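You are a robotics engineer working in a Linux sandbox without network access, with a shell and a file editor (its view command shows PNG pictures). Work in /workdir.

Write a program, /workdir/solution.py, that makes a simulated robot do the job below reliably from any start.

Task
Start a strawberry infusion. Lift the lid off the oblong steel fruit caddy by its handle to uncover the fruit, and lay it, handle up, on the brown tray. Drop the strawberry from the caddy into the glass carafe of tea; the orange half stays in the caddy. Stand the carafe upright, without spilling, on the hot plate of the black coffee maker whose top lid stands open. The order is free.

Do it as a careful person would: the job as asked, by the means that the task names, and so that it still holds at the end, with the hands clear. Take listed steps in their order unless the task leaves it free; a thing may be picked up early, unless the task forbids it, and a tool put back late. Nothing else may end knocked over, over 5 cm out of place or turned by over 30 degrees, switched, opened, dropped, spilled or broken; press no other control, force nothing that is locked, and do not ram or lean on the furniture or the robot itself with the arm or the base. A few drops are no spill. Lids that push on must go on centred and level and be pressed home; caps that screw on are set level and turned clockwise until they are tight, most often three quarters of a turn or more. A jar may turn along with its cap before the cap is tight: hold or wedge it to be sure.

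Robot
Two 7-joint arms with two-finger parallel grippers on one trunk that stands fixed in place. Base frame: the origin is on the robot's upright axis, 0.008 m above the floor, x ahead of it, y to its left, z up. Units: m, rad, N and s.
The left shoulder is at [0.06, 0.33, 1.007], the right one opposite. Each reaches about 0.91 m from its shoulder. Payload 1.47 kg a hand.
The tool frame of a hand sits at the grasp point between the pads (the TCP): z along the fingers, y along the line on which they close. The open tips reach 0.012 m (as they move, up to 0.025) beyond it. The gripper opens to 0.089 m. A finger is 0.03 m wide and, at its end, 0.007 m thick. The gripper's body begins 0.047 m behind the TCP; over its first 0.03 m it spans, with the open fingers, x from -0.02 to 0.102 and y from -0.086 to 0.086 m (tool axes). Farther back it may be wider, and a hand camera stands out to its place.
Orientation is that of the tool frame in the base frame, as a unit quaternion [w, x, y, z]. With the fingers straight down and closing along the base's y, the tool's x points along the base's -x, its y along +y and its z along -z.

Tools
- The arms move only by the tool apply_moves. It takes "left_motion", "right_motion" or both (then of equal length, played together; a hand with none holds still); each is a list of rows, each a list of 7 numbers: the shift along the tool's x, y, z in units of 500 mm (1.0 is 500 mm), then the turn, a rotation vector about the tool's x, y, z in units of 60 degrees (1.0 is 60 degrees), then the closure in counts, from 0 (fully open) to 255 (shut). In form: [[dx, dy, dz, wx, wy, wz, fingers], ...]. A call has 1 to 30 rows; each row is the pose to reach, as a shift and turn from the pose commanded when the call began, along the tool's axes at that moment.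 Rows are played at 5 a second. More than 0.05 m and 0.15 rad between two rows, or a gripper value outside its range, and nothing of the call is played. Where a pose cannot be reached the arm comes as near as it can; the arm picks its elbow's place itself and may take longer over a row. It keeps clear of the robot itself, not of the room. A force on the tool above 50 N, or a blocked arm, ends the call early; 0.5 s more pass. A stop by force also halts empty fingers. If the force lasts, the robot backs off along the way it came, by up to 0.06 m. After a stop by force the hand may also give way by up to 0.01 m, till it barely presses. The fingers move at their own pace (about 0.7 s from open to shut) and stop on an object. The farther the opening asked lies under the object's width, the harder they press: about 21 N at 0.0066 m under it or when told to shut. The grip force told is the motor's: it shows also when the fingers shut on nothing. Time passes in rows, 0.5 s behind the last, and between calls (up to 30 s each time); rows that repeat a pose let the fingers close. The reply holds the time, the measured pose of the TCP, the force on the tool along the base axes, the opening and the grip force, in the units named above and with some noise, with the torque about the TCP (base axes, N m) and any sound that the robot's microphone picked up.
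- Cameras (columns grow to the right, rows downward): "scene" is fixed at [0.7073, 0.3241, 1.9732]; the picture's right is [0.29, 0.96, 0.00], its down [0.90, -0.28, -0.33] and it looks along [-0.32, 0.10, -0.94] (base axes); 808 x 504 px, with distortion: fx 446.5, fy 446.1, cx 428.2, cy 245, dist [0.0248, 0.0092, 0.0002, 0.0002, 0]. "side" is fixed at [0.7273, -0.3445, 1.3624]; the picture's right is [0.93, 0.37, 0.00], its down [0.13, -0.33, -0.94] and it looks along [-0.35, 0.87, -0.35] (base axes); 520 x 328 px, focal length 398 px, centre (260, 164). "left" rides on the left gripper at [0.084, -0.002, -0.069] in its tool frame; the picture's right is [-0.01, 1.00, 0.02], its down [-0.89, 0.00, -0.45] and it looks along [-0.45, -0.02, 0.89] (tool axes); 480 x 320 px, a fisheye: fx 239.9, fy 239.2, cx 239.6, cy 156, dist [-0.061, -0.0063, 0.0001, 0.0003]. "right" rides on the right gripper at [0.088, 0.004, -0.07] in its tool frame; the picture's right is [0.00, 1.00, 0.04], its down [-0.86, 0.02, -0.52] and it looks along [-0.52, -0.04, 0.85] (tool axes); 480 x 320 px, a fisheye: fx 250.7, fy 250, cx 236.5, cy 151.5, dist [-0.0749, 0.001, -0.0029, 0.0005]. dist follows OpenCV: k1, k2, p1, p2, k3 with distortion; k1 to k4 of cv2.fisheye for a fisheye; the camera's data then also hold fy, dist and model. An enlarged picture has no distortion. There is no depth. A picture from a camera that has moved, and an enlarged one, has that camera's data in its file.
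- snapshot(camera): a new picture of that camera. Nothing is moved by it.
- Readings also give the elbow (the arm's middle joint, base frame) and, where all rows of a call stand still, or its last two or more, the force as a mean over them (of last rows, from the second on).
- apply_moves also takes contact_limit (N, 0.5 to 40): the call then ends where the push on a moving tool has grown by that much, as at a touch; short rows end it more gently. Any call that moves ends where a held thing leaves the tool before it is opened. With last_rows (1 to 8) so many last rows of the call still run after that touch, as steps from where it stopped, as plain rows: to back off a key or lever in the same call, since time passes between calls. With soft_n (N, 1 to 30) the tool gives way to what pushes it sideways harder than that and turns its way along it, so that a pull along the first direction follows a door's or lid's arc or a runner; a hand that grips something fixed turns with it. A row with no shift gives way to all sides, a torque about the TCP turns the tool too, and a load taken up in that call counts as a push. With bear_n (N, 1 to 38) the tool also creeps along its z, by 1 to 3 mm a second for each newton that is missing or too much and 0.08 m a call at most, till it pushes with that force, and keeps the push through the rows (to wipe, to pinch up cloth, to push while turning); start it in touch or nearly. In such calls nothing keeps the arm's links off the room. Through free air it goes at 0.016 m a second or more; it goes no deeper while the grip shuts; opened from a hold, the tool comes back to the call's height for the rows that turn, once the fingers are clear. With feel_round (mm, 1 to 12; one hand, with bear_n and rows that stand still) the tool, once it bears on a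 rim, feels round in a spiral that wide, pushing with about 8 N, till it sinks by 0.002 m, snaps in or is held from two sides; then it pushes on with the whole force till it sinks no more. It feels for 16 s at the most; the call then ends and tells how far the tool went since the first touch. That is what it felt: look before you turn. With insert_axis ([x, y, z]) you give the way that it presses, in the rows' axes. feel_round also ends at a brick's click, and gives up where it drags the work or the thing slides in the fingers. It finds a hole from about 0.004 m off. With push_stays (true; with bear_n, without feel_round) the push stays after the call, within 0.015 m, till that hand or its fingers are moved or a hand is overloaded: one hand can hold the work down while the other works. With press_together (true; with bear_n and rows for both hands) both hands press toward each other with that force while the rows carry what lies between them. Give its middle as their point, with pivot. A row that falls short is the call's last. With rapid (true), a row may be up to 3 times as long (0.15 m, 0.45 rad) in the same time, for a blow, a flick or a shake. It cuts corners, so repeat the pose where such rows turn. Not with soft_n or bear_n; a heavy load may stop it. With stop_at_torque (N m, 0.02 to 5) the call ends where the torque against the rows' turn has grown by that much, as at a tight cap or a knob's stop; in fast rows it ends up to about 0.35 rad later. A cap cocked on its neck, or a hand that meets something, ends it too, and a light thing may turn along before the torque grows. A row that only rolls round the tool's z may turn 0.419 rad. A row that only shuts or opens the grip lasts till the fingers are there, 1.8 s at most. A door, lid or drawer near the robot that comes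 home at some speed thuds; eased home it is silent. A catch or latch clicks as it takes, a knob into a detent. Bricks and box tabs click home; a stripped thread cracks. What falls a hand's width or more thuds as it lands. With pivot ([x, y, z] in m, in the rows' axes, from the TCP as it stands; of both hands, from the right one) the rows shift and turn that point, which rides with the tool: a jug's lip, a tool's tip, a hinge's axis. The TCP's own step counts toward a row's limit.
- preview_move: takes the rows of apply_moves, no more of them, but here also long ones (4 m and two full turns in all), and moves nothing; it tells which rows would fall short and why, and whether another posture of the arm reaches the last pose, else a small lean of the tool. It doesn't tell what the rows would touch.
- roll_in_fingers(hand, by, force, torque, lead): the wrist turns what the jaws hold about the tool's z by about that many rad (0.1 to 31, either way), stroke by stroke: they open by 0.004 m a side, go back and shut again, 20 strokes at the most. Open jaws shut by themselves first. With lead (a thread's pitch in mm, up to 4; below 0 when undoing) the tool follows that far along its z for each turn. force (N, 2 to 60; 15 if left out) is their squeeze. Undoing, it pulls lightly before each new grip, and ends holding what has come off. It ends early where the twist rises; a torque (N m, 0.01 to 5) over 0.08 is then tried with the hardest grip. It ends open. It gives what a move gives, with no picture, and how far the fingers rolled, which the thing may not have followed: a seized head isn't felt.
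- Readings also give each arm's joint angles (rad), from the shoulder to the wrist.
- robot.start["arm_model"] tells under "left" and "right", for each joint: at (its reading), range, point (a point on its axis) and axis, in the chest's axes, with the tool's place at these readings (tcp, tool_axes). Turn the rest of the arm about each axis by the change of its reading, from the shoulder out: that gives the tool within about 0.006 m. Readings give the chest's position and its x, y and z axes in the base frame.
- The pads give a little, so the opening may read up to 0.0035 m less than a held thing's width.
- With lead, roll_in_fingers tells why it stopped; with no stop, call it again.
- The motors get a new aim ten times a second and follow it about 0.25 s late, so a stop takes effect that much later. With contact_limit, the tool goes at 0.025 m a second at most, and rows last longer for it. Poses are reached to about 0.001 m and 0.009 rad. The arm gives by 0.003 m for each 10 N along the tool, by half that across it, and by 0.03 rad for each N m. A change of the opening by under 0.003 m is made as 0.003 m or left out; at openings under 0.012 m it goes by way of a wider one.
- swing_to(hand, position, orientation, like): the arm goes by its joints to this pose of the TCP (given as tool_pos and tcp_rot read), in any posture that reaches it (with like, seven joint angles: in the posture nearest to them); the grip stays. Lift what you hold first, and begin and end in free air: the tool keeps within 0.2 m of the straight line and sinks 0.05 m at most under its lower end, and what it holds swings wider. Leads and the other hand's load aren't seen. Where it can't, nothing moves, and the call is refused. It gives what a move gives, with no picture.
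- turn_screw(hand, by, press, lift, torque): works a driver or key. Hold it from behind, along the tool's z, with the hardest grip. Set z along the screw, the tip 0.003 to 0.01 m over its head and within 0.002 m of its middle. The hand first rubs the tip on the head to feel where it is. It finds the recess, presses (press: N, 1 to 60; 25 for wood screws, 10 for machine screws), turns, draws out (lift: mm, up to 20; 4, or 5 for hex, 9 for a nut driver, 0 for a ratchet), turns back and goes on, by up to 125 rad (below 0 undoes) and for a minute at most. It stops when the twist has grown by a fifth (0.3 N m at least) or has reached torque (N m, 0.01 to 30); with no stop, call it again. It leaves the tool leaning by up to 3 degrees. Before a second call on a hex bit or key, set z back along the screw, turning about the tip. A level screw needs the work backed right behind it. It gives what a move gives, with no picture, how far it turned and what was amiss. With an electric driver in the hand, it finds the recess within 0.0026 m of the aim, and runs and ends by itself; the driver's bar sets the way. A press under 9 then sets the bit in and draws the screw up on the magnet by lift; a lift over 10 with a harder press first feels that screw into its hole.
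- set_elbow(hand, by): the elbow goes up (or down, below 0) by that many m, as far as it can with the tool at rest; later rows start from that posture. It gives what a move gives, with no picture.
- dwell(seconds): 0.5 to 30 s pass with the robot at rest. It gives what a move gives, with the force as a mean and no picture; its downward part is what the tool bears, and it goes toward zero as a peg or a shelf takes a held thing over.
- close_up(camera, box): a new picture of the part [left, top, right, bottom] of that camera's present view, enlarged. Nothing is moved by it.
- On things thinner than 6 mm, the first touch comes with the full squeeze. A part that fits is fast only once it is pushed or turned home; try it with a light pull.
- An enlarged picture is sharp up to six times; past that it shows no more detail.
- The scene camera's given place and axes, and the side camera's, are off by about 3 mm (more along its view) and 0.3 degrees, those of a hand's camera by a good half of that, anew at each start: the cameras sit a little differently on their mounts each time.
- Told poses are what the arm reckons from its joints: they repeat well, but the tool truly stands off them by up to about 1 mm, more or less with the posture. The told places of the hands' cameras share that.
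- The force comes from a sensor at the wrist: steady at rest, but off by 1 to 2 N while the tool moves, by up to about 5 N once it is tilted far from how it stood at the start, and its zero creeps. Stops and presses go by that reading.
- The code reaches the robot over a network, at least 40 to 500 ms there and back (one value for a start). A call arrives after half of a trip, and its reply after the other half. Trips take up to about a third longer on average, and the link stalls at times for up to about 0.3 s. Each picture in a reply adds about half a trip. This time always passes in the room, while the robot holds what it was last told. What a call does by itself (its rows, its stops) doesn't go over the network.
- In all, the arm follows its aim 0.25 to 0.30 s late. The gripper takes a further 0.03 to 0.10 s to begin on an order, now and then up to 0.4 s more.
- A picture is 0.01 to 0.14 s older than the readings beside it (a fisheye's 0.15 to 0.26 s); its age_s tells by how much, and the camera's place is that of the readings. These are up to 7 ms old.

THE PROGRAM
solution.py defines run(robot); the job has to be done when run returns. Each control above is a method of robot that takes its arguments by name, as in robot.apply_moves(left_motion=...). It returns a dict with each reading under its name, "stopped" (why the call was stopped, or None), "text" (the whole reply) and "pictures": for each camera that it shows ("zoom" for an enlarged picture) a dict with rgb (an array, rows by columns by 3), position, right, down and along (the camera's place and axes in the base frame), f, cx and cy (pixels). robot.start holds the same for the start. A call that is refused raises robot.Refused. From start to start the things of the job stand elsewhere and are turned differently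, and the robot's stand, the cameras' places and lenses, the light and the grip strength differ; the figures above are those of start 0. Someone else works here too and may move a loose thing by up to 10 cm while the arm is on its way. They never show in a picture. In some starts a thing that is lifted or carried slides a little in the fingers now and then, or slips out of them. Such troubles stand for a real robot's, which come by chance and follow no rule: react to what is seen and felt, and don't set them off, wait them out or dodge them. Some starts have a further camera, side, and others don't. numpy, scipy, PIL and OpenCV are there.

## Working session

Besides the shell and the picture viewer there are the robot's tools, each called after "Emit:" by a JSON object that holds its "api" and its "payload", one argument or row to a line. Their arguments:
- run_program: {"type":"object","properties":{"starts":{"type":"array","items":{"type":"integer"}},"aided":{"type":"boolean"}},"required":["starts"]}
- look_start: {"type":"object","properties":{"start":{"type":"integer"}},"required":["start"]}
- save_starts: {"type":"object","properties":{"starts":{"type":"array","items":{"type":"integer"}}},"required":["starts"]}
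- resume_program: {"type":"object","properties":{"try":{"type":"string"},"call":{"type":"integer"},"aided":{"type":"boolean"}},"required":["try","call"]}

Start 0 reads:
time_s: 0.0
left_tool_pos: [0.239, 0.3101, 1.2979]
left_tcp_rot: [0.002, 0.002, 1.0, -0.001]
left_contact_force: [0.0, 0.0, 0.0]
left_torque: [0.0, 0.0, 0.0]
left_finger_gap: 0.0888
left_gripper_force: 0.0
left_joint angles: [1.11, -0.712, -0.312, 1.515, -0.272, 2.29, -2.457]
left_elbow: [0.006, 0.4749, 1.262]
right_tool_pos: [0.3186, 0.0337, 1.1767]
right_tcp_rot: [0.0, -0.001, 1.0, 0.0]
right_contact_force: [0.0, 0.0, 0.0]
right_torque: [0.0, 0.0, 0.0]
right_finger_gap: 0.0888
right_gripper_force: 0.0
right_joint angles: [0.878, -0.04, 0.072, 1.478, 0.003, 1.702, -2.192]
right_elbow: [0.083, -0.296, 1.3021]
chest position: [0.0, -0.0, 1.007]
chest axes: [[1.0, 0.0005, 0.0], [-0.0005, 1.0, 0.0], [0.0, 0.0, 1.0]]
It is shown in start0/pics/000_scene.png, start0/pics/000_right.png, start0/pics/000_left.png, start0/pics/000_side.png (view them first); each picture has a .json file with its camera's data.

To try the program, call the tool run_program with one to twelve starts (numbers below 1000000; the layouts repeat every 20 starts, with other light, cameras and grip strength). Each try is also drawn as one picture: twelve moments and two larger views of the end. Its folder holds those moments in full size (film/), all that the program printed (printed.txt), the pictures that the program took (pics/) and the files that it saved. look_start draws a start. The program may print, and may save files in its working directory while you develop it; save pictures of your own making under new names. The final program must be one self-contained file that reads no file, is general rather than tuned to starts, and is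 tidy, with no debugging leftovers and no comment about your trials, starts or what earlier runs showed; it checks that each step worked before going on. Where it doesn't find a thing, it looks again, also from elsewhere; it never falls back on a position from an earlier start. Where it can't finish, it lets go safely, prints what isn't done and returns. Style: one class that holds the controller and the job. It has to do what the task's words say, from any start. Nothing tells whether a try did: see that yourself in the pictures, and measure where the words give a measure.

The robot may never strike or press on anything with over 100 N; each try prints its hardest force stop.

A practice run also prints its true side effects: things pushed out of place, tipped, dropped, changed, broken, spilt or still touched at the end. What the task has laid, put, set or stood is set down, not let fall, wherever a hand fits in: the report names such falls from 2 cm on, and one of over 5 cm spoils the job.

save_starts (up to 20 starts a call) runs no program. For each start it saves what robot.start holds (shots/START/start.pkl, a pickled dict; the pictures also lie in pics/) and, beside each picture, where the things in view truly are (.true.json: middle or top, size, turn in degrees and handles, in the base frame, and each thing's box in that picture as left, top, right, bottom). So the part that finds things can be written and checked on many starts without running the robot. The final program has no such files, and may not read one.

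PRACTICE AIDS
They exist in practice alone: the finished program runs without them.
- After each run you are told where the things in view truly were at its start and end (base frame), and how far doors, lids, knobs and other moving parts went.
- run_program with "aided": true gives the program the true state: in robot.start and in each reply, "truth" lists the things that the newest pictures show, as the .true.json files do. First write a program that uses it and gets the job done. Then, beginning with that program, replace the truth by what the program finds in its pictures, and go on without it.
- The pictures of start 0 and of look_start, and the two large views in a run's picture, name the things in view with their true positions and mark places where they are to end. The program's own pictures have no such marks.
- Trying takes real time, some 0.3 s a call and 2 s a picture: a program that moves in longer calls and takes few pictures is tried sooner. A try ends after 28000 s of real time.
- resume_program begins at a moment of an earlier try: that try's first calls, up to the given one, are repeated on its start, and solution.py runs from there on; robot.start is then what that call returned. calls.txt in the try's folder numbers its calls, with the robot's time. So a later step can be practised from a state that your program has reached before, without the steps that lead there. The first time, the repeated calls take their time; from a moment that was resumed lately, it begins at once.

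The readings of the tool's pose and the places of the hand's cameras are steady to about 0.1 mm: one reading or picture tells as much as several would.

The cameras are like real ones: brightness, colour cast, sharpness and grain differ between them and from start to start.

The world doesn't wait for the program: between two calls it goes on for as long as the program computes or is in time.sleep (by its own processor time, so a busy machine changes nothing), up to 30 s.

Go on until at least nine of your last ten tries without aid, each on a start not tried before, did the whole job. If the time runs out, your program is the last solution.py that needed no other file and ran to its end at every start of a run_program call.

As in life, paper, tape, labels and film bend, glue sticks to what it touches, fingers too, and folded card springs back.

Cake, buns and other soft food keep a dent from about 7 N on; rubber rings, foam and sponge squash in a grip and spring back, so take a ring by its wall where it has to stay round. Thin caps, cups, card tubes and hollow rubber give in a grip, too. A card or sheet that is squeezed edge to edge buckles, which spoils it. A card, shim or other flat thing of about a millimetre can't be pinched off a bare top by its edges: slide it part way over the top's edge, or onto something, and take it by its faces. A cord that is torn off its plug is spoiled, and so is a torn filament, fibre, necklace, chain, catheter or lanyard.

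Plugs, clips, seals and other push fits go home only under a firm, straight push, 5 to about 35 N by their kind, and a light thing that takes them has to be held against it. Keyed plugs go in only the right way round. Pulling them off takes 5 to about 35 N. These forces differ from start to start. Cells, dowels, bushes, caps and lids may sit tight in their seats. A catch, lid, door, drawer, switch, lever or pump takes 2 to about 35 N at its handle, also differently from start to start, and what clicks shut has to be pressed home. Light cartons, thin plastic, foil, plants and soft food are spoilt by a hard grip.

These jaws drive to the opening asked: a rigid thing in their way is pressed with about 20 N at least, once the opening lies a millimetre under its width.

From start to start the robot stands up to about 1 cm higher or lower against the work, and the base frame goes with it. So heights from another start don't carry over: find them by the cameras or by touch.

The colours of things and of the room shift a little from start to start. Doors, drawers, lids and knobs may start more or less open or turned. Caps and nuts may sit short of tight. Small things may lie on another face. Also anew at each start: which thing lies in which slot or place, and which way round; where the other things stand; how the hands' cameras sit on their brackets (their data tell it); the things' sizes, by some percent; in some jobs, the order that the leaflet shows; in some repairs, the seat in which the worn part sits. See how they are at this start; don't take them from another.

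```bash
cd /workdir; ls -laR . | head -50; cat start0/pics/*.json; nproc; free -g; python3 -c "import cv2, scipy, numpy; print(cv2.__version__, scipy.__version__, numpy.__version__)"; pip list 2>/dev/null
```

```text
.:
total 16
drwxr-xr-x  4 agent agent 4096 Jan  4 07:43 .
drwxr-xr-x 22 root  root  4096 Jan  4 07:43 ..
drwxr-xr-x  2 agent agent 4096 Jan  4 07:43 pics
drwxr-xr-x  3 agent agent 4096 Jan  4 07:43 start0

./pics:
total 8
drwxr-xr-x 2 agent agent 4096 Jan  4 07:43 .
drwxr-xr-x 4 agent agent 4096 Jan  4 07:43 ..

./start0:
total 12
drwxr-xr-x 3 agent agent 4096 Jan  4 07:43 .
drwxr-xr-x 4 agent agent 4096 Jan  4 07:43 ..
drwxr-xr-x 2 agent agent 4096 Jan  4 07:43 pics

./start0/pics:
total 1232
drwxr-xr-x 2 agent agent   4096 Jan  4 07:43 .
drwxr-xr-x 3 agent agent   4096 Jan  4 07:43 ..
-rw-r--r-- 1 agent agent    276 Jan  1  1970 000_left.json
-rw-r--r-- 1 agent agent 231855 Jan  1  1970 000_left.png
-rw-r--r-- 1 agent agent    272 Jan  1  1970 000_right.json
-rw-r--r-- 1 agent agent 218112 Jan  1  1970 000_right.png
-rw-r--r-- 1 agent agent    273 Jan  1  1970 000_scene.json
-rw-r--r-- 1 agent agent 527341 Jan  1  1970 000_scene.png
-rw-r--r-- 1 agent agent    198 Jan  1  1970 000_side.json
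-rw-r--r-- 1 agent agent 251279 Jan  1  1970 000_side.png
{"position": [0.1538, 0.3073, 1.3669], "right": [0.0146, 0.9997, -0.0209], "down": [0.8901, -0.0035, 0.4558], "along": [0.4557, -0.0252, -0.8898], "f": 239.9, "cx": 239.6, "cy": 156.0, "fy": 239.2, "dist": [-0.061, -0.0063, 0.0001, 0.0003], "model": "fisheye", "age_s": 0.188}{"position": [0.2301, 0.0378, 1.248], "right": [0.0001, 0.9992, -0.0409], "down": [0.8559, 0.021, 0.5167], "along": [0.5171, -0.035, -0.8552], "f": 250.7, "cx": 236.5, "cy": 151.5, "fy": 250.0, "dist": [-0.0749, 0.001, -0.0029, 0.0005], "model": "fisheye", "age_s": 0.242}{"position": [0.7073, 0.3241, 1.9732], "right": [0.2932, 0.956, 0.0], "down": [0.9013, -0.2764, -0.3336], "along": [-0.3189, 0.0978, -0.9427], "f": 446.5, "cx": 428.2, "cy": 245.0, "fy": 446.1, "dist": [0.0248, 0.0092, 0.0002, 0.0002, 0], "model": "radial", "age_s": 0.033}{"position": [0.7273, -0.3445, 1.3624], "right": [0.9289, 0.3704, 0.0], "down": [0.1302, -0.3265, -0.9362], "along": [-0.3468, 0.8696, -0.3515], "f": 397.6, "cx": 260.0, "cy": 164.0, "age_s": 0.027}2
               total        used        free      shared  buff/cache   available
Mem:               3           0           3           0           0           3
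Swap:              0           0           0
4.12.0 1.16.1 2.3.5
```

View /workdir/start0/pics/000_scene.png

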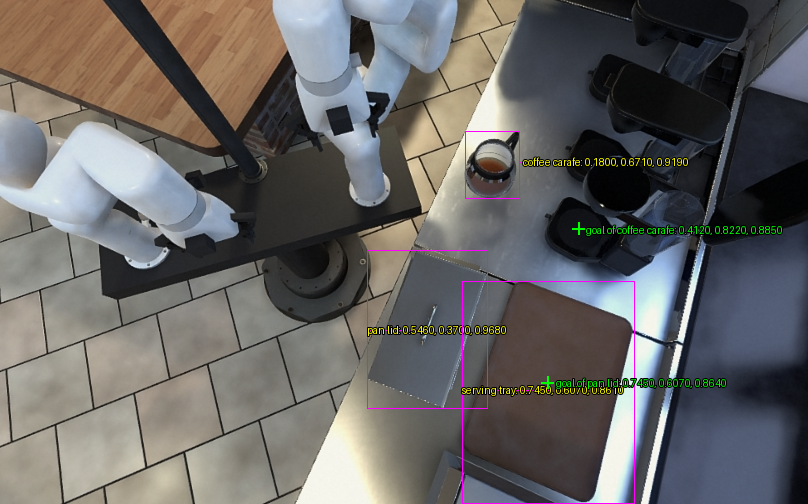

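View /workdir/start0/pics/000_right.png

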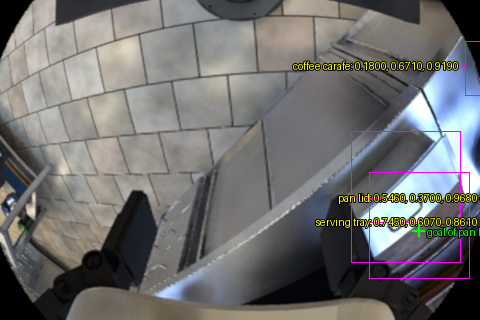

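View /workdir/start0/pics/000_left.png

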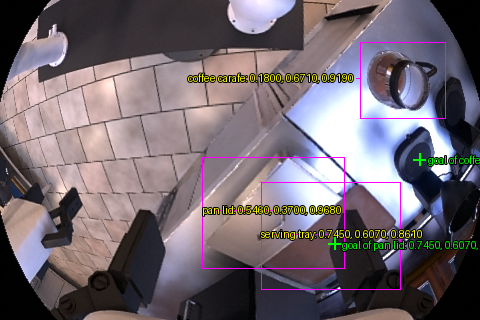

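View /workdir/start0/pics/000_side.png

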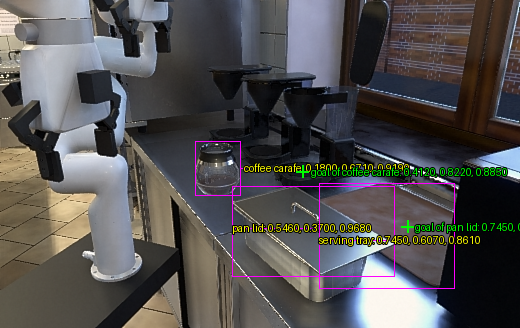

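Emit:
{"api": "save_starts", "payload": {
  "starts": [0,1,2,3,4,5,6,7,8,9,10,11,12,13,14,15,16,17,18,19]
}}

```text
shots/0: start.pkl, pics/000_scene.true.json, pics/000_right.true.json, pics/000_left.true.json, pics/000_side.true.json
shots/1: start.pkl, pics/000_scene.true.json, pics/000_right.true.json, pics/000_left.true.json, pics/000_side.true.json
shots/2: start.pkl, pics/000_scene.true.json, pics/000_right.true.json, pics/000_left.true.json, pics/000_side.true.json
shots/3: start.pkl, pics/000_scene.true.json, pics/000_right.true.json, pics/000_left.true.json, pics/000_side.true.json
shots/4: start.pkl, pics/000_scene.true.json, pics/000_right.true.json, pics/000_left.true.json, pics/000_side.true.json
shots/5: start.pkl, pics/000_scene.true.json, pics/000_right.true.json, pics/000_left.true.json, pics/000_side.true.json
shots/6: start.pkl, pics/000_scene.true.json, pics/000_right.true.json, pics/000_left.true.json, pics/000_side.true.json
shots/7: start.pkl, pics/000_scene.true.json, pics/000_right.true.json, pics/000_left.true.json, pics/000_side.true.json
shots/8: start.pkl, pics/000_scene.true.json, pics/000_right.true.json, pics/000_left.true.json, pics/000_side.true.json
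shots/9: start.pkl, pics/000_scene.true.json, pics/000_right.true.json, pics/000_left.true.json, pics/000_side.true.json
shots/10: start.pkl, pics/000_scene.true.json, pics/000_right.true.json, pics/000_left.true.json, pics/000_side.true.json
shots/11: start.pkl, pics/000_scene.true.json, pics/000_right.true.json, pics/000_left.true.json, pics/000_side.true.json
shots/12: start.pkl, pics/000_scene.true.json, pics/000_right.true.json, pics/000_left.true.json, pics/000_side.true.json
shots/13: start.pkl, pics/000_scene.true.json, pics/000_right.true.json, pics/000_left.true.json, pics/000_side.true.json
shots/14: start.pkl, pics/000_scene.true.json, pics/000_right.true.json, pics/000_left.true.json, pics/000_side.true.json
shots/15: start.pkl, pics/000_scene.true.json, pics/000_right.true.json, pics/000_left.true.json, pics/000_side.true.json
shots/16: start.pkl, pics/000_scene.true.json, pics/000_right.true.json, pics/000_left.true.json, pics/000_side.true.json
shots/17: start.pkl, pics/000_scene.true.json, pics/000_right.true.json, pics/000_left.true.json, pics/000_side.true.json
shots/18: start.pkl, pics/000_scene.true.json, pics/000_right.true.json, pics/000_left.true.json, pics/000_side.true.json
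shots/19: start.pkl, pics/000_scene.true.json, pics/000_right.true.json, pics/000_left.true.json, pics/000_side.true.json
```

```bash
cd /workdir; ls shots/0 shots/0/pics; cat shots/0/pics/000_scene.true.json; echo; python3 -c "
import pickle
d=pickle.load(open('shots/0/start.pkl','rb'))
for k,v in d.items():
    if k=='pictures':
        for c,p in v.items(): print(c,{a:(b.shape if a=='rgb' else b) for a,b in p.items()})
    else: print(k,repr(v))
"
```

```text
shots/0:
pics
start.pkl

shots/0/pics:
000_left.json
000_left.png
000_left.true.json
000_right.json
000_right.png
000_right.true.json
000_scene.json
000_scene.png
000_scene.true.json
000_side.json
000_side.png
000_side.true.json
{"time_s": 0.0, "things": [{"name": "pan lid", "centre": [0.546, 0.37, 0.968], "size": [0.177, 0.316, 0.037], "yaw": 53.0, "tilt": 0, "foot_top_z": [0.95, 0.987], "handles": [[0.546, 0.37, 0.981]], "box": [367, 250, 487, 408]}, {"name": "serving tray", "centre": [0.745, 0.607, 0.861], "size": [0.427, 0.305, 0.018], "yaw": 141.0, "tilt": 0, "foot_top_z": [0.851, 0.87], "box": [462, 281, 634, 503]}, {"name": "coffee carafe", "centre": [0.18, 0.671, 0.919], "size": [0.184, 0.129, 0.134], "yaw": -57.0, "tilt": 0, "foot_top_z": [0.851, 0.986], "box": [465, 131, 519, 198]}, {"name": "front coffee maker hot plate", "top": [0.412, 0.822, 0.885], "size": [0.04, 0.04], "yaw": -49.0}]}
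stopped None
text 'time_s: 0.0\nleft_tool_pos: [0.239, 0.3101, 1.2979]\nleft_tcp_rot: [0.002, 0.002, 1.0, -0.001]\nleft_contact_force: [0.0, 0.0, 0.0]\nleft_torque: [0.0, 0.0, 0.0]\nleft_finger_gap: 0.0888\nleft_gripper_force: 0.0\nleft_joint angles: [1.11, -0.712, -0.312, 1.515, -0.272, 2.29, -2.457]\nleft_elbow: [0.006, 0.4749, 1.262]\nright_tool_pos: [0.3186, 0.0337, 1.1767]\nright_tcp_rot: [0.0, -0.001, 1.0, 0.0]\nright_contact_force: [0.0, 0.0, 0.0]\nright_torque: [0.0, 0.0, 0.0]\nright_finger_gap: 0.0888\nright_gripper_force: 0.0\nright_joint angles: [0.878, -0.04, 0.072, 1.478, 0.003, 1.702, -2.192]\nright_elbow: [0.083, -0.296, 1.3021]\nchest position: [0.0, -0.0, 1.007]\nchest axes: [[1.0, 0.0005, 0.0], [-0.0005, 1.0, 0.0], [0.0, 0.0, 1.0]]'
time_s 0.0
left_tool_pos [0.239, 0.3101, 1.2979]
left_tcp_rot [0.002, 0.002, 1.0, -0.001]
left_contact_force [0.0, 0.0, 0.0]
left_torque [0.0, 0.0, 0.0]
left_finger_gap 0.0888
left_gripper_force 0.0
left_joint angles [1.11, -0.712, -0.312, 1.515, -0.272, 2.29, -2.457]
left_elbow [0.006, 0.4749, 1.262]
right_tool_pos [0.3186, 0.0337, 1.1767]
right_tcp_rot [0.0, -0.001, 1.0, 0.0]
right_contact_force [0.0, 0.0, 0.0]
right_torque [0.0, 0.0, 0.0]
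right_finger_gap 0.0888
right_gripper_force 0.0
right_joint angles [0.878, -0.04, 0.072, 1.478, 0.003, 1.702, -2.192]
right_elbow [0.083, -0.296, 1.3021]
chest position [0.0, -0.0, 1.007]
chest axes [[1.0, 0.0005, 0.0], [-0.0005, 1.0, 0.0], [0.0, 0.0, 1.0]]
scene {'position': array([0.7073, 0.3241, 1.9732]), 'right': array([0.2932, 0.956 , 0.    ]), 'down': array([ 0.9013, -0.2764, -0.3336]), 'along': array([-0.3189,  0.0978, -0.9427]), 'f': 446.5, 'cx': 428.2, 'cy': 245.0, 'fy': 446.1, 'dist': array([0.0248, 0.0092, 0.0002, 0.0002, 0.    ]), 'model': 'radial', 'age_s': 0.033, 'rgb': (504, 808, 3)}
right {'position': array([0.2301, 0.0378, 1.248 ]), 'right': array([ 1.000e-04,  9.992e-01, -4.090e-02]), 'down': array([0.8559, 0.021 , 0.5167]), 'along': array([ 0.5171, -0.035 , -0.8552]), 'f': 250.7, 'cx': 236.5, 'cy': 151.5, 'fy': 250.0, 'dist': array([-0.0749,  0.001 , -0.0029,  0.0005]), 'model': 'fisheye', 'age_s': 0.242, 'rgb': (320, 480, 3)}
left {'position': array([0.1538, 0.3073, 1.3669]), 'right': array([ 0.0146,  0.9997, -0.0209]), 'down': array([ 0.8901, -0.0035,  0.4558]), 'along': array([ 0.4557, -0.0252, -0.8898]), 'f': 239.9, 'cx': 239.6, 'cy': 156.0, 'fy': 239.2, 'dist': array([-0.061 , -0.0063,  0.0001,  0.0003]), 'model': 'fisheye', 'age_s': 0.188, 'rgb': (320, 480, 3)}
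side {'position': array([ 0.7273, -0.3445,  1.3624]), 'right': array([0.9289, 0.3704, 0.    ]), 'down': array([ 0.1302, -0.3265, -0.9362]), 'along': array([-0.3468,  0.8696, -0.3515]), 'f': 397.6, 'cx': 260.0, 'cy': 164.0, 'age_s': 0.027, 'rgb': (328, 520, 3)}
arm_model {'left': {'at': [1.11038, -0.7114, -0.31206, 1.51529, -0.2721, 2.28987, -2.4569], 'range': [[-3.05433, 3.05433], [-2.02458, 2.05949], [-3.05433, 3.05433], [-0.05236, 3.15905], [-3.05433, 3.05433], [-1.65806, 3.10669], [-3.05433, 3.05433]], 'point': [[0.06, 0.33, 0.0], [0.06, 0.33, 0.0], [-0.025, 0.5014, 0.2219], [0.0063, 0.4746, 0.2546], [0.1793, 0.3589, 0.5374], [0.1793, 0.3589, 0.5374], [0.2385, 0.3104, 0.4407]], 'axis': [[0.0, 0.0, -1.0], [0.8959, 0.4443, 0.0], [0.29, -0.5849, -0.7575], [0.7493, 0.6311, -0.2004], [-0.5783, 0.4763, -0.6624], [0.6351, 0.7724, 0.0009], [-0.0043, 0.0023, 1.0]], 'slides': [False, False, False, False, False, False, False], 'tcp': [0.2391, 0.3101, 0.2909], 'tool_axes': [[-1.0, 0.0035, -0.0043], [0.0035, 1.0, -0.0023], [0.0043, -0.0023, -1.0]]}, 'right': {'at': [0.8779, -0.03962, 0.07226, 1.47864, 0.00279, 1.70257, -2.19196], 'range': [[-3.05433, 3.05433], [-2.02458, 2.05949], [-3.05433, 3.05433], [-0.05236, 3.15905], [-3.05433, 3.05433], [-1.65806, 3.10669], [-3.05433, 3.05433]], 'point': [[0.06, -0.33, 0.0], [0.06, -0.33, 0.0], [0.0526, -0.3389, 0.2928], [0.0831, -0.2962, 0.2948], [0.2744, -0.0281, 0.4166], [0.2744, -0.0281, 0.4166], [0.3186, 0.0337, 0.3196]], 'axis': [[0.0, 0.0, 1.0], [-0.7693, 0.6388, 0.0], [-0.0253, -0.0304, 0.9992], [-0.8134, 0.5817, -0.0029], [0.5763, 0.8066, 0.1313], [-0.8136, 0.5814, -0.0001], [0.0001, -0.0002, -1.0]], 'slides': [False, False, False, False, False, False, False], 'tcp': [0.3186, 0.0337, 0.1698], 'tool_axes': [[-1.0, -0.0008, -0.0001],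 [-0.0008, 1.0, -0.0002], [0.0001, -0.0002, -1.0]]}}
```

```bash
cd /workdir; cat > /tmp/l.py <<'E'
import pickle, json, numpy as np, cv2
np.set_printoptions(precision=3,suppress=True,linewidth=200)
ims=[]
for s in range(20):
    d=pickle.load(open(f'shots/{s}/start.pkl','rb'))
    t=json.load(open(f'shots/{s}/pics/000_scene.true.json'))
    print('==',s,list(d['pictures']),d['left_tool_pos'],d['right_tool_pos'],d['left_tcp_rot'],d['chest position'])
    p=d['pictures']['scene']; print('  scene',p['position'],p['along'],p['f'],p['rgb'].shape, d['left_joint angles'])
    for th in t['things']: print('  ',{k:v for k,v in th.items() if k!='box'})
    im=cv2.resize(p['rgb'],(808,504)).copy(); cv2.putText(im,str(s),(10,30),0,1,(255,255,0),2); ims.append(im)
for k in range(4):
    g=ims[k*6:k*6+6]
    while len(g)<6: g.append(np.zeros_like(ims[0]))
    cv2.imwrite(f'/tmp/m{k}.png',np.vstack([np.hstack(g[i:i+2]) for i in (0,2,4)])[...,::-1])
E
python3 /tmp/l.py
```

```text
== 0 ['scene', 'right', 'left', 'side'] [0.239, 0.3101, 1.2979] [0.3186, 0.0337, 1.1767] [0.002, 0.002, 1.0, -0.001] [0.0, -0.0, 1.007]
  scene [0.707 0.324 1.973] [-0.319  0.098 -0.943] 446.5 (504, 808, 3) [1.11, -0.712, -0.312, 1.515, -0.272, 2.29, -2.457]
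   {'name': 'pan lid', 'centre': [0.546, 0.37, 0.968], 'size': [0.177, 0.316, 0.037], 'yaw': 53.0, 'tilt': 0, 'foot_top_z': [0.95, 0.987], 'handles': [[0.546, 0.37, 0.981]]}
   {'name': 'serving tray', 'centre': [0.745, 0.607, 0.861], 'size': [0.427, 0.305, 0.018], 'yaw': 141.0, 'tilt': 0, 'foot_top_z': [0.851, 0.87]}
   {'name': 'coffee carafe', 'centre': [0.18, 0.671, 0.919], 'size': [0.184, 0.129, 0.134], 'yaw': -57.0, 'tilt': 0, 'foot_top_z': [0.851, 0.986]}
   {'name': 'front coffee maker hot plate', 'top': [0.412, 0.822, 0.885], 'size': [0.04, 0.04], 'yaw': -49.0}
== 1 ['scene', 'right', 'left', 'side'] [0.287, 0.1419, 1.2923] [0.3715, -0.123, 1.2442] [0.0, 0.0, 1.0, 0.0] [-0.0001, 0.0001, 1.0071]
  scene [ 0.583 -0.351  1.941] [ 0.012  0.386 -0.923] 404.5 (504, 808, 3) [0.791, -0.312, -0.063, 1.363, -0.023, 2.091, -2.423]
   {'name': 'pan lid', 'centre': [0.619, -0.144, 0.979], 'size': [0.177, 0.316, 0.037], 'yaw': -11.0, 'tilt': 0, 'foot_top_z': [0.96, 0.998], 'handles': [[0.619, -0.144, 0.992]]}
   {'name': 'serving tray', 'centre': [0.888, -0.211, 0.871], 'size': [0.405, 0.289, 0.017], 'yaw': 86.0, 'tilt': 0, 'foot_top_z': [0.862, 0.88]}
   {'name': 'coffee carafe', 'centre': [0.687, 0.288, 0.929], 'size': [0.184, 0.129, 0.134], 'yaw': 58.0, 'tilt': 0, 'foot_top_z': [0.862, 0.997]}
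   {'name': 'front coffee maker hot plate', 'top': [0.901, 0.201, 0.896], 'size': [0.04, 0.04], 'yaw': -103.0}
   {'name': 'food pan', 'centre': [0.612, -0.133, 0.912], 'size': [0.181, 0.32, 0.1], 'yaw': -13.0, 'tilt': 0, 'foot_top_z': [0.862, 0.962]}
== 2 ['scene', 'right', 'left', 'side'] [0.3465, 0.1833, 1.2181] [0.3767, -0.1068, 1.2382] [0.0, 0.0, 1.0, 0.001] [0.0002, 0.0, 1.007]
  scene [ 0.489 -0.13   1.95 ] [ 0.205  0.22  -0.954] 510.0 (504, 808, 3) [0.935, -0.419, -0.302, 1.686, -0.127, 1.855, -2.52]
   {'name': 'pan lid', 'centre': [0.642, -0.096, 0.984], 'size': [0.177, 0.316, 0.037], 'yaw': 4.0, 'tilt': 0, 'foot_top_z': [0.966, 1.003], 'handles': [[0.642, -0.096, 0.997]]}
   {'name': 'serving tray', 'centre': [0.915, -0.138, 0.876], 'size': [0.414, 0.296, 0.018], 'yaw': 93.0, 'tilt': 0, 'foot_top_z': [0.867, 0.885]}
   {'name': 'coffee carafe', 'centre': [0.672, 0.224, 0.935], 'size': [0.184, 0.129, 0.134], 'yaw': -112.0, 'tilt': 0, 'foot_top_z': [0.867, 1.002]}
   {'name': 'front coffee maker hot plate', 'top': [0.889, 0.271, 0.901], 'size': [0.04, 0.04], 'yaw': -99.0}
   {'name': 'food pan', 'centre': [0.637, -0.098, 0.917], 'size': [0.181, 0.32, 0.1], 'yaw': 5.0, 'tilt': 0, 'foot_top_z': [0.867, 0.967]}
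== 3 ['scene', 'right', 'left', 'side'] [0.2738, 0.1669, 1.2999] [0.366, -0.1393, 1.2546] [-0.001, -0.001, 1.0, 0.001] [-0.0001, -0.0, 1.0071]
  scene [ 0.593 -0.233  2.   ] [-0.009  0.256 -0.967] 411.7 (504, 808, 3) [0.813, -0.368, -0.094, 1.377, -0.04, 2.133, -2.436]
   {'name': 'pan lid', 'centre': [0.639, -0.144, 0.98], 'size': [0.177, 0.316, 0.037], 'yaw': -5.0, 'tilt': 0, 'foot_top_z': [0.962, 0.999], 'handles': [[0.639, -0.144, 0.994]]}
   {'name': 'serving tray', 'centre': [0.886, -0.243, 0.873], 'size': [0.421, 0.3, 0.018], 'yaw': 82.0, 'tilt': 0, 'foot_top_z': [0.864, 0.882]}
   {'name': 'coffee carafe', 'centre': [0.658, 0.296, 0.931], 'size': [0.184, 0.129, 0.134], 'yaw': 150.0, 'tilt': 0, 'foot_top_z': [0.864, 0.998]}
   {'name': 'front coffee maker hot plate', 'top': [0.915, 0.154, 0.898], 'size': [0.04, 0.04], 'yaw': -105.0}
   {'name': 'food pan', 'centre': [0.635, -0.158, 0.914], 'size': [0.181, 0.32, 0.1], 'yaw': -6.0, 'tilt': 0, 'foot_top_z': [0.864, 0.964]}
== 4 ['scene', 'right', 'left', 'side'] [0.3324, 0.2071, 1.2093] [0.3152, -0.0586, 1.2466] [0.0, 0.0, 1.0, 0.0] [-0.0, -0.0, 1.0072]
  scene [ 0.589 -0.136  1.99 ] [ 0.032  0.282 -0.959] 437.9 (504, 808, 3) [1.215, -0.569, -0.456, 1.77, -0.253, 1.885, -2.398]
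   {'name': 'pan lid', 'centre': [0.594, -0.076, 0.968], 'size': [0.177, 0.316, 0.037], 'yaw': 0.0, 'tilt': 0, 'foot_top_z': [0.949, 0.987], 'handles': [[0.594, -0.076, 0.981]]}
   {'name': 'serving tray', 'centre': [0.902, -0.09, 0.86], 'size': [0.42, 0.3, 0.018], 'yaw': 98.0, 'tilt': 0, 'foot_top_z': [0.851, 0.869]}
   {'name': 'coffee carafe', 'centre': [0.607, 0.455, 0.918], 'size': [0.184, 0.129, 0.134], 'yaw': 179.0, 'tilt': 0, 'foot_top_z': [0.851, 0.986]}
   {'name': 'front coffee maker hot plate', 'top': [0.845, 0.305, 0.885], 'size': [0.04, 0.04], 'yaw': -95.0}
== 5 ['scene', 'right', 'left', 'side'] [0.2797, 0.3684, 1.2368] [0.3206, 0.0054, 1.2137] [-0.001, 0.001, 1.0, 0.0] [-0.0, -0.0, 1.007]
  scene [0.808 0.232 2.342] [-0.307  0.143 -0.941] 620.2 (504, 808, 3) [-1.14, -0.77, 0.386, 1.768, 0.304, 2.087, 2.438]
   {'name': 'pan lid', 'centre': [0.534, 0.397, 0.977], 'size': [0.177, 0.316, 0.037], 'yaw': 43.0, 'tilt': 0, 'foot_top_z': [0.958, 0.995], 'handles': [[0.534, 0.397, 0.99]]}
   {'name': 'serving tray', 'centre': [0.745, 0.599, 0.87], 'size': [0.441, 0.315, 0.019], 'yaw': 138.0, 'tilt': 0, 'foot_top_z': [0.86, 0.879]}
   {'name': 'coffee carafe', 'centre': [0.151, 0.711, 0.927], 'size': [0.184, 0.129, 0.134], 'yaw': -3.0, 'tilt': 0, 'foot_top_z': [0.86, 0.995]}
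   {'name': 'front coffee maker hot plate', 'top': [0.432, 0.845, 0.894], 'size': [0.04, 0.04], 'yaw': -51.0}
   {'name': 'food pan', 'centre': [0.533, 0.405, 0.91], 'size': [0.181, 0.32, 0.1], 'yaw': 43.0, 'tilt': 0, 'foot_top_z': [0.86, 0.96]}
== 6 ['scene', 'right', 'left', 'side'] [0.2555, 0.2966, 1.2611] [0.3202, 0.0125, 1.219] [0.0, 0.001, 1.0, 0.0] [0.0, -0.0, 1.007]
  scene [0.716 0.426 2.018] [-0.359  0.004 -0.933] 439.3 (504, 808, 3) [1.056, -0.75, -0.318, 1.691, -0.26, 2.161, -2.468]
   {'name': 'pan lid', 'centre': [0.448, 0.414, 0.972], 'size': [0.177, 0.316, 0.037], 'yaw': 62.0, 'tilt': 0, 'foot_top_z': [0.954, 0.991], 'handles': [[0.448, 0.414, 0.985]]}
   {'name': 'serving tray', 'centre': [0.706, 0.622, 0.865], 'size': [0.443, 0.316, 0.019], 'yaw': 141.0, 'tilt': 0, 'foot_top_z': [0.855, 0.874]}
   {'name': 'coffee carafe', 'centre': [0.054, 0.724, 0.923], 'size': [0.184, 0.129, 0.134], 'yaw': 163.0, 'tilt': 0, 'foot_top_z': [0.855, 0.99]}
   {'name': 'front coffee maker hot plate', 'top': [0.368, 0.846, 0.889], 'size': [0.04, 0.04], 'yaw': -48.0}
   {'name': 'food pan', 'centre': [0.457, 0.416, 0.905], 'size': [0.181, 0.32, 0.1], 'yaw': 63.0, 'tilt': 0, 'foot_top_z': [0.855, 0.955]}
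== 7 ['scene', 'right', 'left', 'side'] [0.2871, 0.1415, 1.2935] [0.2907, -0.1353, 1.2742] [0.0, 0.0, 1.0, 0.0] [-0.0, 0.0001, 1.007]
  scene [ 0.531 -0.204  2.009] [ 0.141  0.214 -0.967] 545.3 (504, 808, 3) [0.794, -0.309, -0.066, 1.356, -0.023, 2.094, -2.423]
   {'name': 'pan lid', 'centre': [0.604, -0.122, 0.977], 'size': [0.177, 0.316, 0.037], 'yaw': -9.0, 'tilt': 0, 'foot_top_z': [0.958, 0.995], 'handles': [[0.604, -0.122, 0.99]]}
   {'name': 'serving tray', 'centre': [0.914, -0.195, 0.869], 'size': [0.44, 0.314, 0.019], 'yaw': 88.0, 'tilt': 0, 'foot_top_z': [0.86, 0.879]}
   {'name': 'coffee carafe', 'centre': [0.672, 0.191, 0.927], 'size': [0.184, 0.129, 0.134], 'yaw': -25.0, 'tilt': 0, 'foot_top_z': [0.86, 0.994]}
   {'name': 'front coffee maker hot plate', 'top': [0.886, 0.205, 0.894], 'size': [0.04, 0.04], 'yaw': -100.0}
== 8 ['scene', 'right', 'left', 'side'] [0.285, 0.1446, 1.2787] [0.3647, -0.1436, 1.2061] [0.0, 0.0, 1.0, 0.0] [0.0, 0.0002, 1.0069]
  scene [ 0.452 -0.09   1.983] [ 0.232  0.125 -0.965] 550.4 (504, 808, 3) [0.846, -0.36, -0.098, 1.452, -0.038, 2.049, -2.405]
   {'name': 'pan lid', 'centre': [0.617, -0.174, 0.968], 'size': [0.177, 0.316, 0.037], 'yaw': 7.0, 'tilt': 0, 'foot_top_z': [0.949, 0.986], 'handles': [[0.617, -0.174, 0.981]]}
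   {'name': 'serving tray', 'centre': [0.922, -0.191, 0.86], 'size': [0.426, 0.304, 0.018], 'yaw': 90.0, 'tilt': 0, 'foot_top_z': [0.851, 0.869]}
   {'name': 'coffee carafe', 'centre': [0.65, 0.226, 0.918], 'size': [0.184, 0.129, 0.134], 'yaw': -77.0, 'tilt': 0, 'foot_top_z': [0.851, 0.985]}
   {'name': 'front coffee maker hot plate', 'top': [0.889, 0.205, 0.885], 'size': [0.04, 0.04], 'yaw': -101.0}
   {'name': 'food pan', 'centre': [0.62, -0.167, 0.901], 'size': [0.181, 0.32, 0.1], 'yaw': 11.0, 'tilt': 0, 'foot_top_z': [0.851, 0.951]}
== 9 ['scene', 'right', 'left', 'side'] [0.2906, 0.4055, 1.2186] [0.3199, 0.0177, 1.208] [0.0, 0.0, 1.0, 0.0] [0.0001, -0.0002, 1.0072]
  scene [0.656 0.167 1.968] [-0.185  0.36  -0.914] 514.4 (504, 808, 3) [-0.853, -0.667, 0.26, 1.84, 0.173, 1.946, 2.557]
   {'name': 'pan lid', 'centre': [0.528, 0.377, 0.967], 'size': [0.177, 0.316, 0.037], 'yaw': 52.0, 'tilt': 0, 'foot_top_z': [0.948, 0.986], 'handles': [[0.528, 0.377, 0.98]]}
   {'name': 'serving tray', 'centre': [0.788, 0.56, 0.859], 'size': [0.409, 0.292, 0.018], 'yaw': 134.0, 'tilt': 0, 'foot_top_z': [0.85, 0.868]}
   {'name': 'coffee carafe', 'centre': [0.28, 0.729, 0.917], 'size': [0.184, 0.129, 0.134], 'yaw': -118.0, 'tilt': 0, 'foot_top_z': [0.85, 0.985]}
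   {'name': 'front coffee maker hot plate', 'top': [0.481, 0.823, 0.884], 'size': [0.04, 0.04], 'yaw': -55.0}
   {'name': 'food pan', 'centre': [0.534, 0.376, 0.9], 'size': [0.181, 0.32, 0.1], 'yaw': 53.0, 'tilt': 0, 'foot_top_z': [0.85, 0.95]}
== 10 ['scene', 'right', 'left', 'side'] [0.3041, 0.3501, 1.2605] [0.3194, 0.0235, 1.1809] [0.0, 0.0, 1.0, 0.0] [-0.0001, 0.0001, 1.007]
  scene [0.624 0.187 1.993] [-0.039  0.185 -0.982] 465.9 (504, 808, 3) [1.424, -0.841, -0.517, 1.587, -0.497, 2.262, -2.414]
   {'name': 'pan lid', 'centre': [0.589, 0.234, 0.972], 'size': [0.177, 0.316, 0.037], 'yaw': 17.0, 'tilt': 0, 'foot_top_z': [0.954, 0.991], 'handles': [[0.589, 0.234, 0.986]]}
   {'name': 'serving tray', 'centre': [0.874, 0.189, 0.864], 'size': [0.395, 0.282, 0.017], 'yaw': 93.0, 'tilt': 0, 'foot_top_z': [0.856, 0.873]}
   {'name': 'coffee carafe', 'centre': [0.595, 0.61, 0.923], 'size': [0.184, 0.129, 0.134], 'yaw': 95.0, 'tilt': 0, 'foot_top_z': [0.856, 0.99]}
   {'name': 'front coffee maker hot plate', 'top': [0.803, 0.587, 0.889], 'size': [0.04, 0.04], 'yaw': -93.0}
   {'name': 'food pan', 'centre': [0.596, 0.227, 0.906], 'size': [0.181, 0.32, 0.1], 'yaw': 14.0, 'tilt': 0, 'foot_top_z': [0.856, 0.956]}
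== 11 ['scene', 'right', 'left', 'side'] [0.2955, 0.1223, 1.2663] [0.3652, -0.1415, 1.2283] [-0.002, 0.001, 1.0, -0.001] [-0.0, -0.0001, 1.007]
  scene [ 0.754 -0.299  1.969] [-0.141  0.306 -0.942] 437.6 (504, 808, 3) [0.827, -0.319, -0.073, 1.466, -0.021, 1.997, -2.393]
   {'name': 'pan lid', 'centre': [0.589, -0.157, 0.985], 'size': [0.177, 0.316, 0.037], 'yaw': -14.0, 'tilt': 0, 'foot_top_z': [0.967, 1.004], 'handles': [[0.589, -0.157, 0.998]]}
   {'name': 'serving tray', 'centre': [0.877, -0.195, 0.878], 'size': [0.451, 0.322, 0.019], 'yaw': 87.0, 'tilt': 0, 'foot_top_z': [0.868, 0.888]}
   {'name': 'coffee carafe', 'centre': [0.611, 0.256, 0.936], 'size': [0.184, 0.129, 0.134], 'yaw': -157.0, 'tilt': 0, 'foot_top_z': [0.868, 1.003]}
   {'name': 'front coffee maker hot plate', 'top': [0.874, 0.205, 0.902], 'size': [0.04, 0.04], 'yaw': -102.0}
   {'name': 'food pan', 'centre': [0.586, -0.155, 0.918], 'size': [0.181, 0.32, 0.1], 'yaw': -13.0, 'tilt': 0, 'foot_top_z': [0.868, 0.968]}
== 12 ['scene', 'right', 'left', 'side'] [0.287, 0.1423, 1.2966] [0.3637, -0.1455, 1.2286] [0.0, 0.0, 1.0, 0.0] [-0.0, 0.0, 1.007]
  scene [0.223 0.04  2.297] [ 0.333 -0.075 -0.94 ] 711.4 (504, 808, 3) [0.806, -0.304, -0.075, 1.339, -0.026, 2.105, -2.419]
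   {'name': 'pan lid', 'centre': [0.602, -0.17, 0.973], 'size': [0.177, 0.316, 0.037], 'yaw': -13.0, 'tilt': 0, 'foot_top_z': [0.954, 0.991], 'handles': [[0.602, -0.17, 0.986]]}
   {'name': 'serving tray', 'centre': [0.88, -0.23, 0.865], 'size': [0.412, 0.295, 0.018], 'yaw': 81.0, 'tilt': 0, 'foot_top_z': [0.856, 0.874]}
   {'name': 'coffee carafe', 'centre': [0.673, 0.115, 0.923], 'size': [0.184, 0.129, 0.134], 'yaw': -67.0, 'tilt': 0, 'foot_top_z': [0.856, 0.991]}
   {'name': 'front coffee maker hot plate', 'top': [0.898, 0.174, 0.89], 'size': [0.04, 0.04], 'yaw': -104.0}
   {'name': 'food pan', 'centre': [0.604, -0.174, 0.906], 'size': [0.181, 0.32, 0.1], 'yaw': -11.0, 'tilt': 0, 'foot_top_z': [0.856, 0.956]}
== 13 ['scene', 'right', 'left', 'side'] [0.2845, 0.1468, 1.2812] [0.3082, -0.0879, 1.2728] [-0.002, 0.0, 1.0, -0.001] [0.0001, 0.0002, 1.007]
  scene [0.437 0.138 1.947] [ 0.24  -0.035 -0.97 ] 591.2 (504, 808, 3) [0.867, -0.36, -0.115, 1.44, -0.042, 2.058, -2.402]
   {'name': 'pan lid', 'centre': [0.623, -0.024, 0.967], 'size': [0.177, 0.316, 0.037], 'yaw': 8.0, 'tilt': 0, 'foot_top_z': [0.948, 0.985], 'handles': [[0.623, -0.024, 0.98]]}
   {'name': 'serving tray', 'centre': [0.896, -0.099, 0.859], 'size': [0.398, 0.285, 0.017], 'yaw': 89.0, 'tilt': 0, 'foot_top_z': [0.85, 0.867]}
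   {'name': 'coffee carafe', 'centre': [0.655, 0.266, 0.917], 'size': [0.184, 0.129, 0.134], 'yaw': -123.0, 'tilt': 0, 'foot_top_z': [0.85, 0.985]}
   {'name': 'front coffee maker hot plate', 'top': [0.888, 0.315, 0.884], 'size': [0.04, 0.04], 'yaw': -100.0}
== 14 ['scene', 'right', 'left', 'side'] [0.2949, 0.3563, 1.267] [0.3205, 0.0051, 1.1955] [-0.002, 0.001, 1.0, 0.0] [-0.0, 0.0001, 1.0072]
  scene [0.783 0.59  2.001] [-0.407 -0.114 -0.906] 479.0 (504, 808, 3) [-1.161, -0.682, 0.435, 1.599, 0.321, 2.154, 2.506]
   {'name': 'pan lid', 'centre': [0.494, 0.434, 0.987], 'size': [0.177, 0.316, 0.037], 'yaw': 45.0, 'tilt': 0, 'foot_top_z': [0.968, 1.005], 'handles': [[0.494, 0.434, 1.0]]}
   {'name': 'serving tray', 'centre': [0.717, 0.634, 0.878], 'size': [0.392, 0.28, 0.017], 'yaw': 136.0, 'tilt': 0, 'foot_top_z': [0.87, 0.887]}
   {'name': 'coffee carafe', 'centre': [0.164, 0.694, 0.937], 'size': [0.184, 0.129, 0.134], 'yaw': -112.0, 'tilt': 0, 'foot_top_z': [0.87, 1.004]}
   {'name': 'front coffee maker hot plate', 'top': [0.369, 0.861, 0.904], 'size': [0.04, 0.04], 'yaw': -48.0}
   {'name': 'food pan', 'centre': [0.5, 0.43, 0.92], 'size': [0.181, 0.32, 0.1], 'yaw': 45.0, 'tilt': 0, 'foot_top_z': [0.87, 0.97]}
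== 15 ['scene', 'right', 'left', 'side'] [0.3563, 0.163, 1.2391] [0.3507, -0.1734, 1.2128] [0.0, -0.001, 1.0, 0.0] [0.0, 0.0, 1.007]
  scene [ 0.68  -0.383  1.932] [-0.038  0.337 -0.941] 472.4 (504, 808, 3) [1.237, -0.358, -0.496, 1.536, -0.178, 1.918, -2.433]
   {'name': 'pan lid', 'centre': [0.598, -0.152, 0.977], 'size': [0.177, 0.316, 0.037], 'yaw': -3.0, 'tilt': 0, 'foot_top_z': [0.958, 0.995], 'handles': [[0.598, -0.152, 0.99]]}
   {'name': 'serving tray', 'centre': [0.902, -0.224, 0.87], 'size': [0.451, 0.322, 0.019], 'yaw': 86.0, 'tilt': 0, 'foot_top_z': [0.86, 0.879]}
   {'name': 'coffee carafe', 'centre': [0.657, 0.203, 0.927], 'size': [0.184, 0.129, 0.134], 'yaw': -107.0, 'tilt': 0, 'foot_top_z': [0.86, 0.994]}
   {'name': 'front coffee maker hot plate', 'top': [0.911, 0.175, 0.894], 'size': [0.04, 0.04], 'yaw': -103.0}
   {'name': 'food pan', 'centre': [0.604, -0.146, 0.91], 'size': [0.181, 0.32, 0.1], 'yaw': 2.0, 'tilt': 0, 'foot_top_z': [0.86, 0.96]}
== 16 ['scene', 'right', 'left', 'side'] [0.307, 0.3465, 1.221] [0.3174, 0.0438, 1.1755] [-0.001, -0.001, 1.0, 0.002] [0.0001, -0.0002, 1.0072]
  scene [0.154 0.388 2.01 ] [ 0.201  0.176 -0.964] 572.5 (504, 808, 3) [1.415, -0.939, -0.524, 1.765, -0.515, 2.182, -2.367]
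   {'name': 'pan lid', 'centre': [0.506, 0.394, 0.967], 'size': [0.177, 0.316, 0.037], 'yaw': 58.0, 'tilt': 0, 'foot_top_z': [0.949, 0.986], 'handles': [[0.506, 0.394, 0.98]]}
   {'name': 'serving tray', 'centre': [0.736, 0.612, 0.859], 'size': [0.409, 0.292, 0.018], 'yaw': 135.0, 'tilt': 0, 'foot_top_z': [0.85, 0.868]}
   {'name': 'coffee carafe', 'centre': [0.09, 0.721, 0.918], 'size': [0.184, 0.129, 0.134], 'yaw': 25.0, 'tilt': 0, 'foot_top_z': [0.85, 0.985]}
   {'name': 'front coffee maker hot plate', 'top': [0.404, 0.837, 0.884], 'size': [0.04, 0.04], 'yaw': -49.0}
   {'name': 'food pan', 'centre': [0.507, 0.387, 0.9], 'size': [0.181, 0.32, 0.1], 'yaw': 59.0, 'tilt': 0, 'foot_top_z': [0.85, 0.95]}
== 17 ['scene', 'right', 'left', 'side'] [0.3384, 0.3622, 1.2577] [0.3161, 0.0508, 1.1899] [-0.001, 0.0, 1.0, 0.001] [-0.0, 0.0001, 1.0069]
  scene [0.376 0.388 2.05 ] [-0.044  0.21  -0.977] 560.1 (504, 808, 3) [-1.155, -0.586, 0.527, 1.571, 0.321, 2.07, 2.597]
   {'name': 'pan lid', 'centre': [0.39, 0.472, 0.981], 'size': [0.177, 0.316, 0.037], 'yaw': 62.0, 'tilt': 0, 'foot_top_z': [0.963, 1.0], 'handles': [[0.39, 0.472, 0.995]]}
   {'name': 'serving tray', 'centre': [0.641, 0.651, 0.874], 'size': [0.431, 0.308, 0.018], 'yaw': 134.0, 'tilt': 0, 'foot_top_z': [0.865, 0.883]}
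   {'name': 'coffee carafe', 'centre': [0.212, 0.697, 0.932], 'size': [0.184, 0.129, 0.134], 'yaw': -105.0, 'tilt': 0, 'foot_top_z': [0.865, 0.999]}
   {'name': 'front coffee maker hot plate', 'top': [0.325, 0.902, 0.898], 'size': [0.04, 0.04], 'yaw': -53.0}
   {'name': 'food pan', 'centre': [0.384, 0.476, 0.915], 'size': [0.181, 0.32, 0.1], 'yaw': 60.0, 'tilt': 0, 'foot_top_z': [0.865, 0.965]}
== 18 ['scene', 'right', 'left', 'side'] [0.3631, 0.147, 1.2499] [0.3547, -0.166, 1.2464] [-0.001, 0.0, 1.0, 0.0] [-0.0, -0.0002, 1.0068]
  scene [ 0.534 -0.142  1.963] [ 0.125  0.163 -0.979] 489.0 (504, 808, 3) [1.14, -0.264, -0.445, 1.44, -0.119, 1.937, -2.477]
   {'name': 'pan lid', 'centre': [0.604, -0.146, 0.97], 'size': [0.177, 0.316, 0.037], 'yaw': 11.0, 'tilt': 0, 'foot_top_z': [0.952, 0.989], 'handles': [[0.604, -0.146, 0.983]]}
   {'name': 'serving tray', 'centre': [0.906, -0.187, 0.863], 'size': [0.426, 0.304, 0.018], 'yaw': 87.0, 'tilt': 0, 'foot_top_z': [0.853, 0.872]}
   {'name': 'coffee carafe', 'centre': [0.675, 0.148, 0.921], 'size': [0.184, 0.129, 0.134], 'yaw': -170.0, 'tilt': 0, 'foot_top_z': [0.853, 0.988]}
   {'name': 'front coffee maker hot plate', 'top': [0.891, 0.21, 0.887], 'size': [0.04, 0.04], 'yaw': -100.0}
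   {'name': 'food pan', 'centre': [0.61, -0.143, 0.903], 'size': [0.181, 0.32, 0.1], 'yaw': 12.0, 'tilt': 0, 'foot_top_z': [0.853, 0.953]}
== 19 ['scene', 'right', 'left', 'side'] [0.2881, 0.3619, 1.2765] [0.3185, 0.0361, 1.2276] [0.0, 0.0, 1.0, 0.0] [-0.0, -0.0, 1.0069]
  scene [0.296 0.277 2.034] [ 0.025  0.285 -0.958] 546.6 (504, 808, 3) [-1.201, -0.675, 0.426, 1.562, 0.321, 2.185, 2.47]
   {'name': 'pan lid', 'centre': [0.499, 0.431, 0.977], 'size': [0.177, 0.316, 0.037], 'yaw': 60.0, 'tilt': 0, 'foot_top_z': [0.958, 0.996], 'handles': [[0.499, 0.431, 0.99]]}
   {'name': 'serving tray', 'centre': [0.718, 0.624, 0.87], 'size': [0.449, 0.321, 0.019], 'yaw': 140.0, 'tilt': 0, 'foot_top_z': [0.86, 0.88]}
   {'name': 'coffee carafe', 'centre': [0.1, 0.733, 0.927], 'size': [0.184, 0.129, 0.134], 'yaw': 41.0, 'tilt': 0, 'foot_top_z': [0.86, 0.995]}
   {'name': 'front coffee maker hot plate', 'top': [0.398, 0.865, 0.894], 'size': [0.04, 0.04], 'yaw': -49.0}
   {'name': 'food pan', 'centre': [0.495, 0.427, 0.91], 'size': [0.181, 0.32, 0.1], 'yaw': 59.0, 'tilt': 0, 'foot_top_z': [0.86, 0.96]}
```

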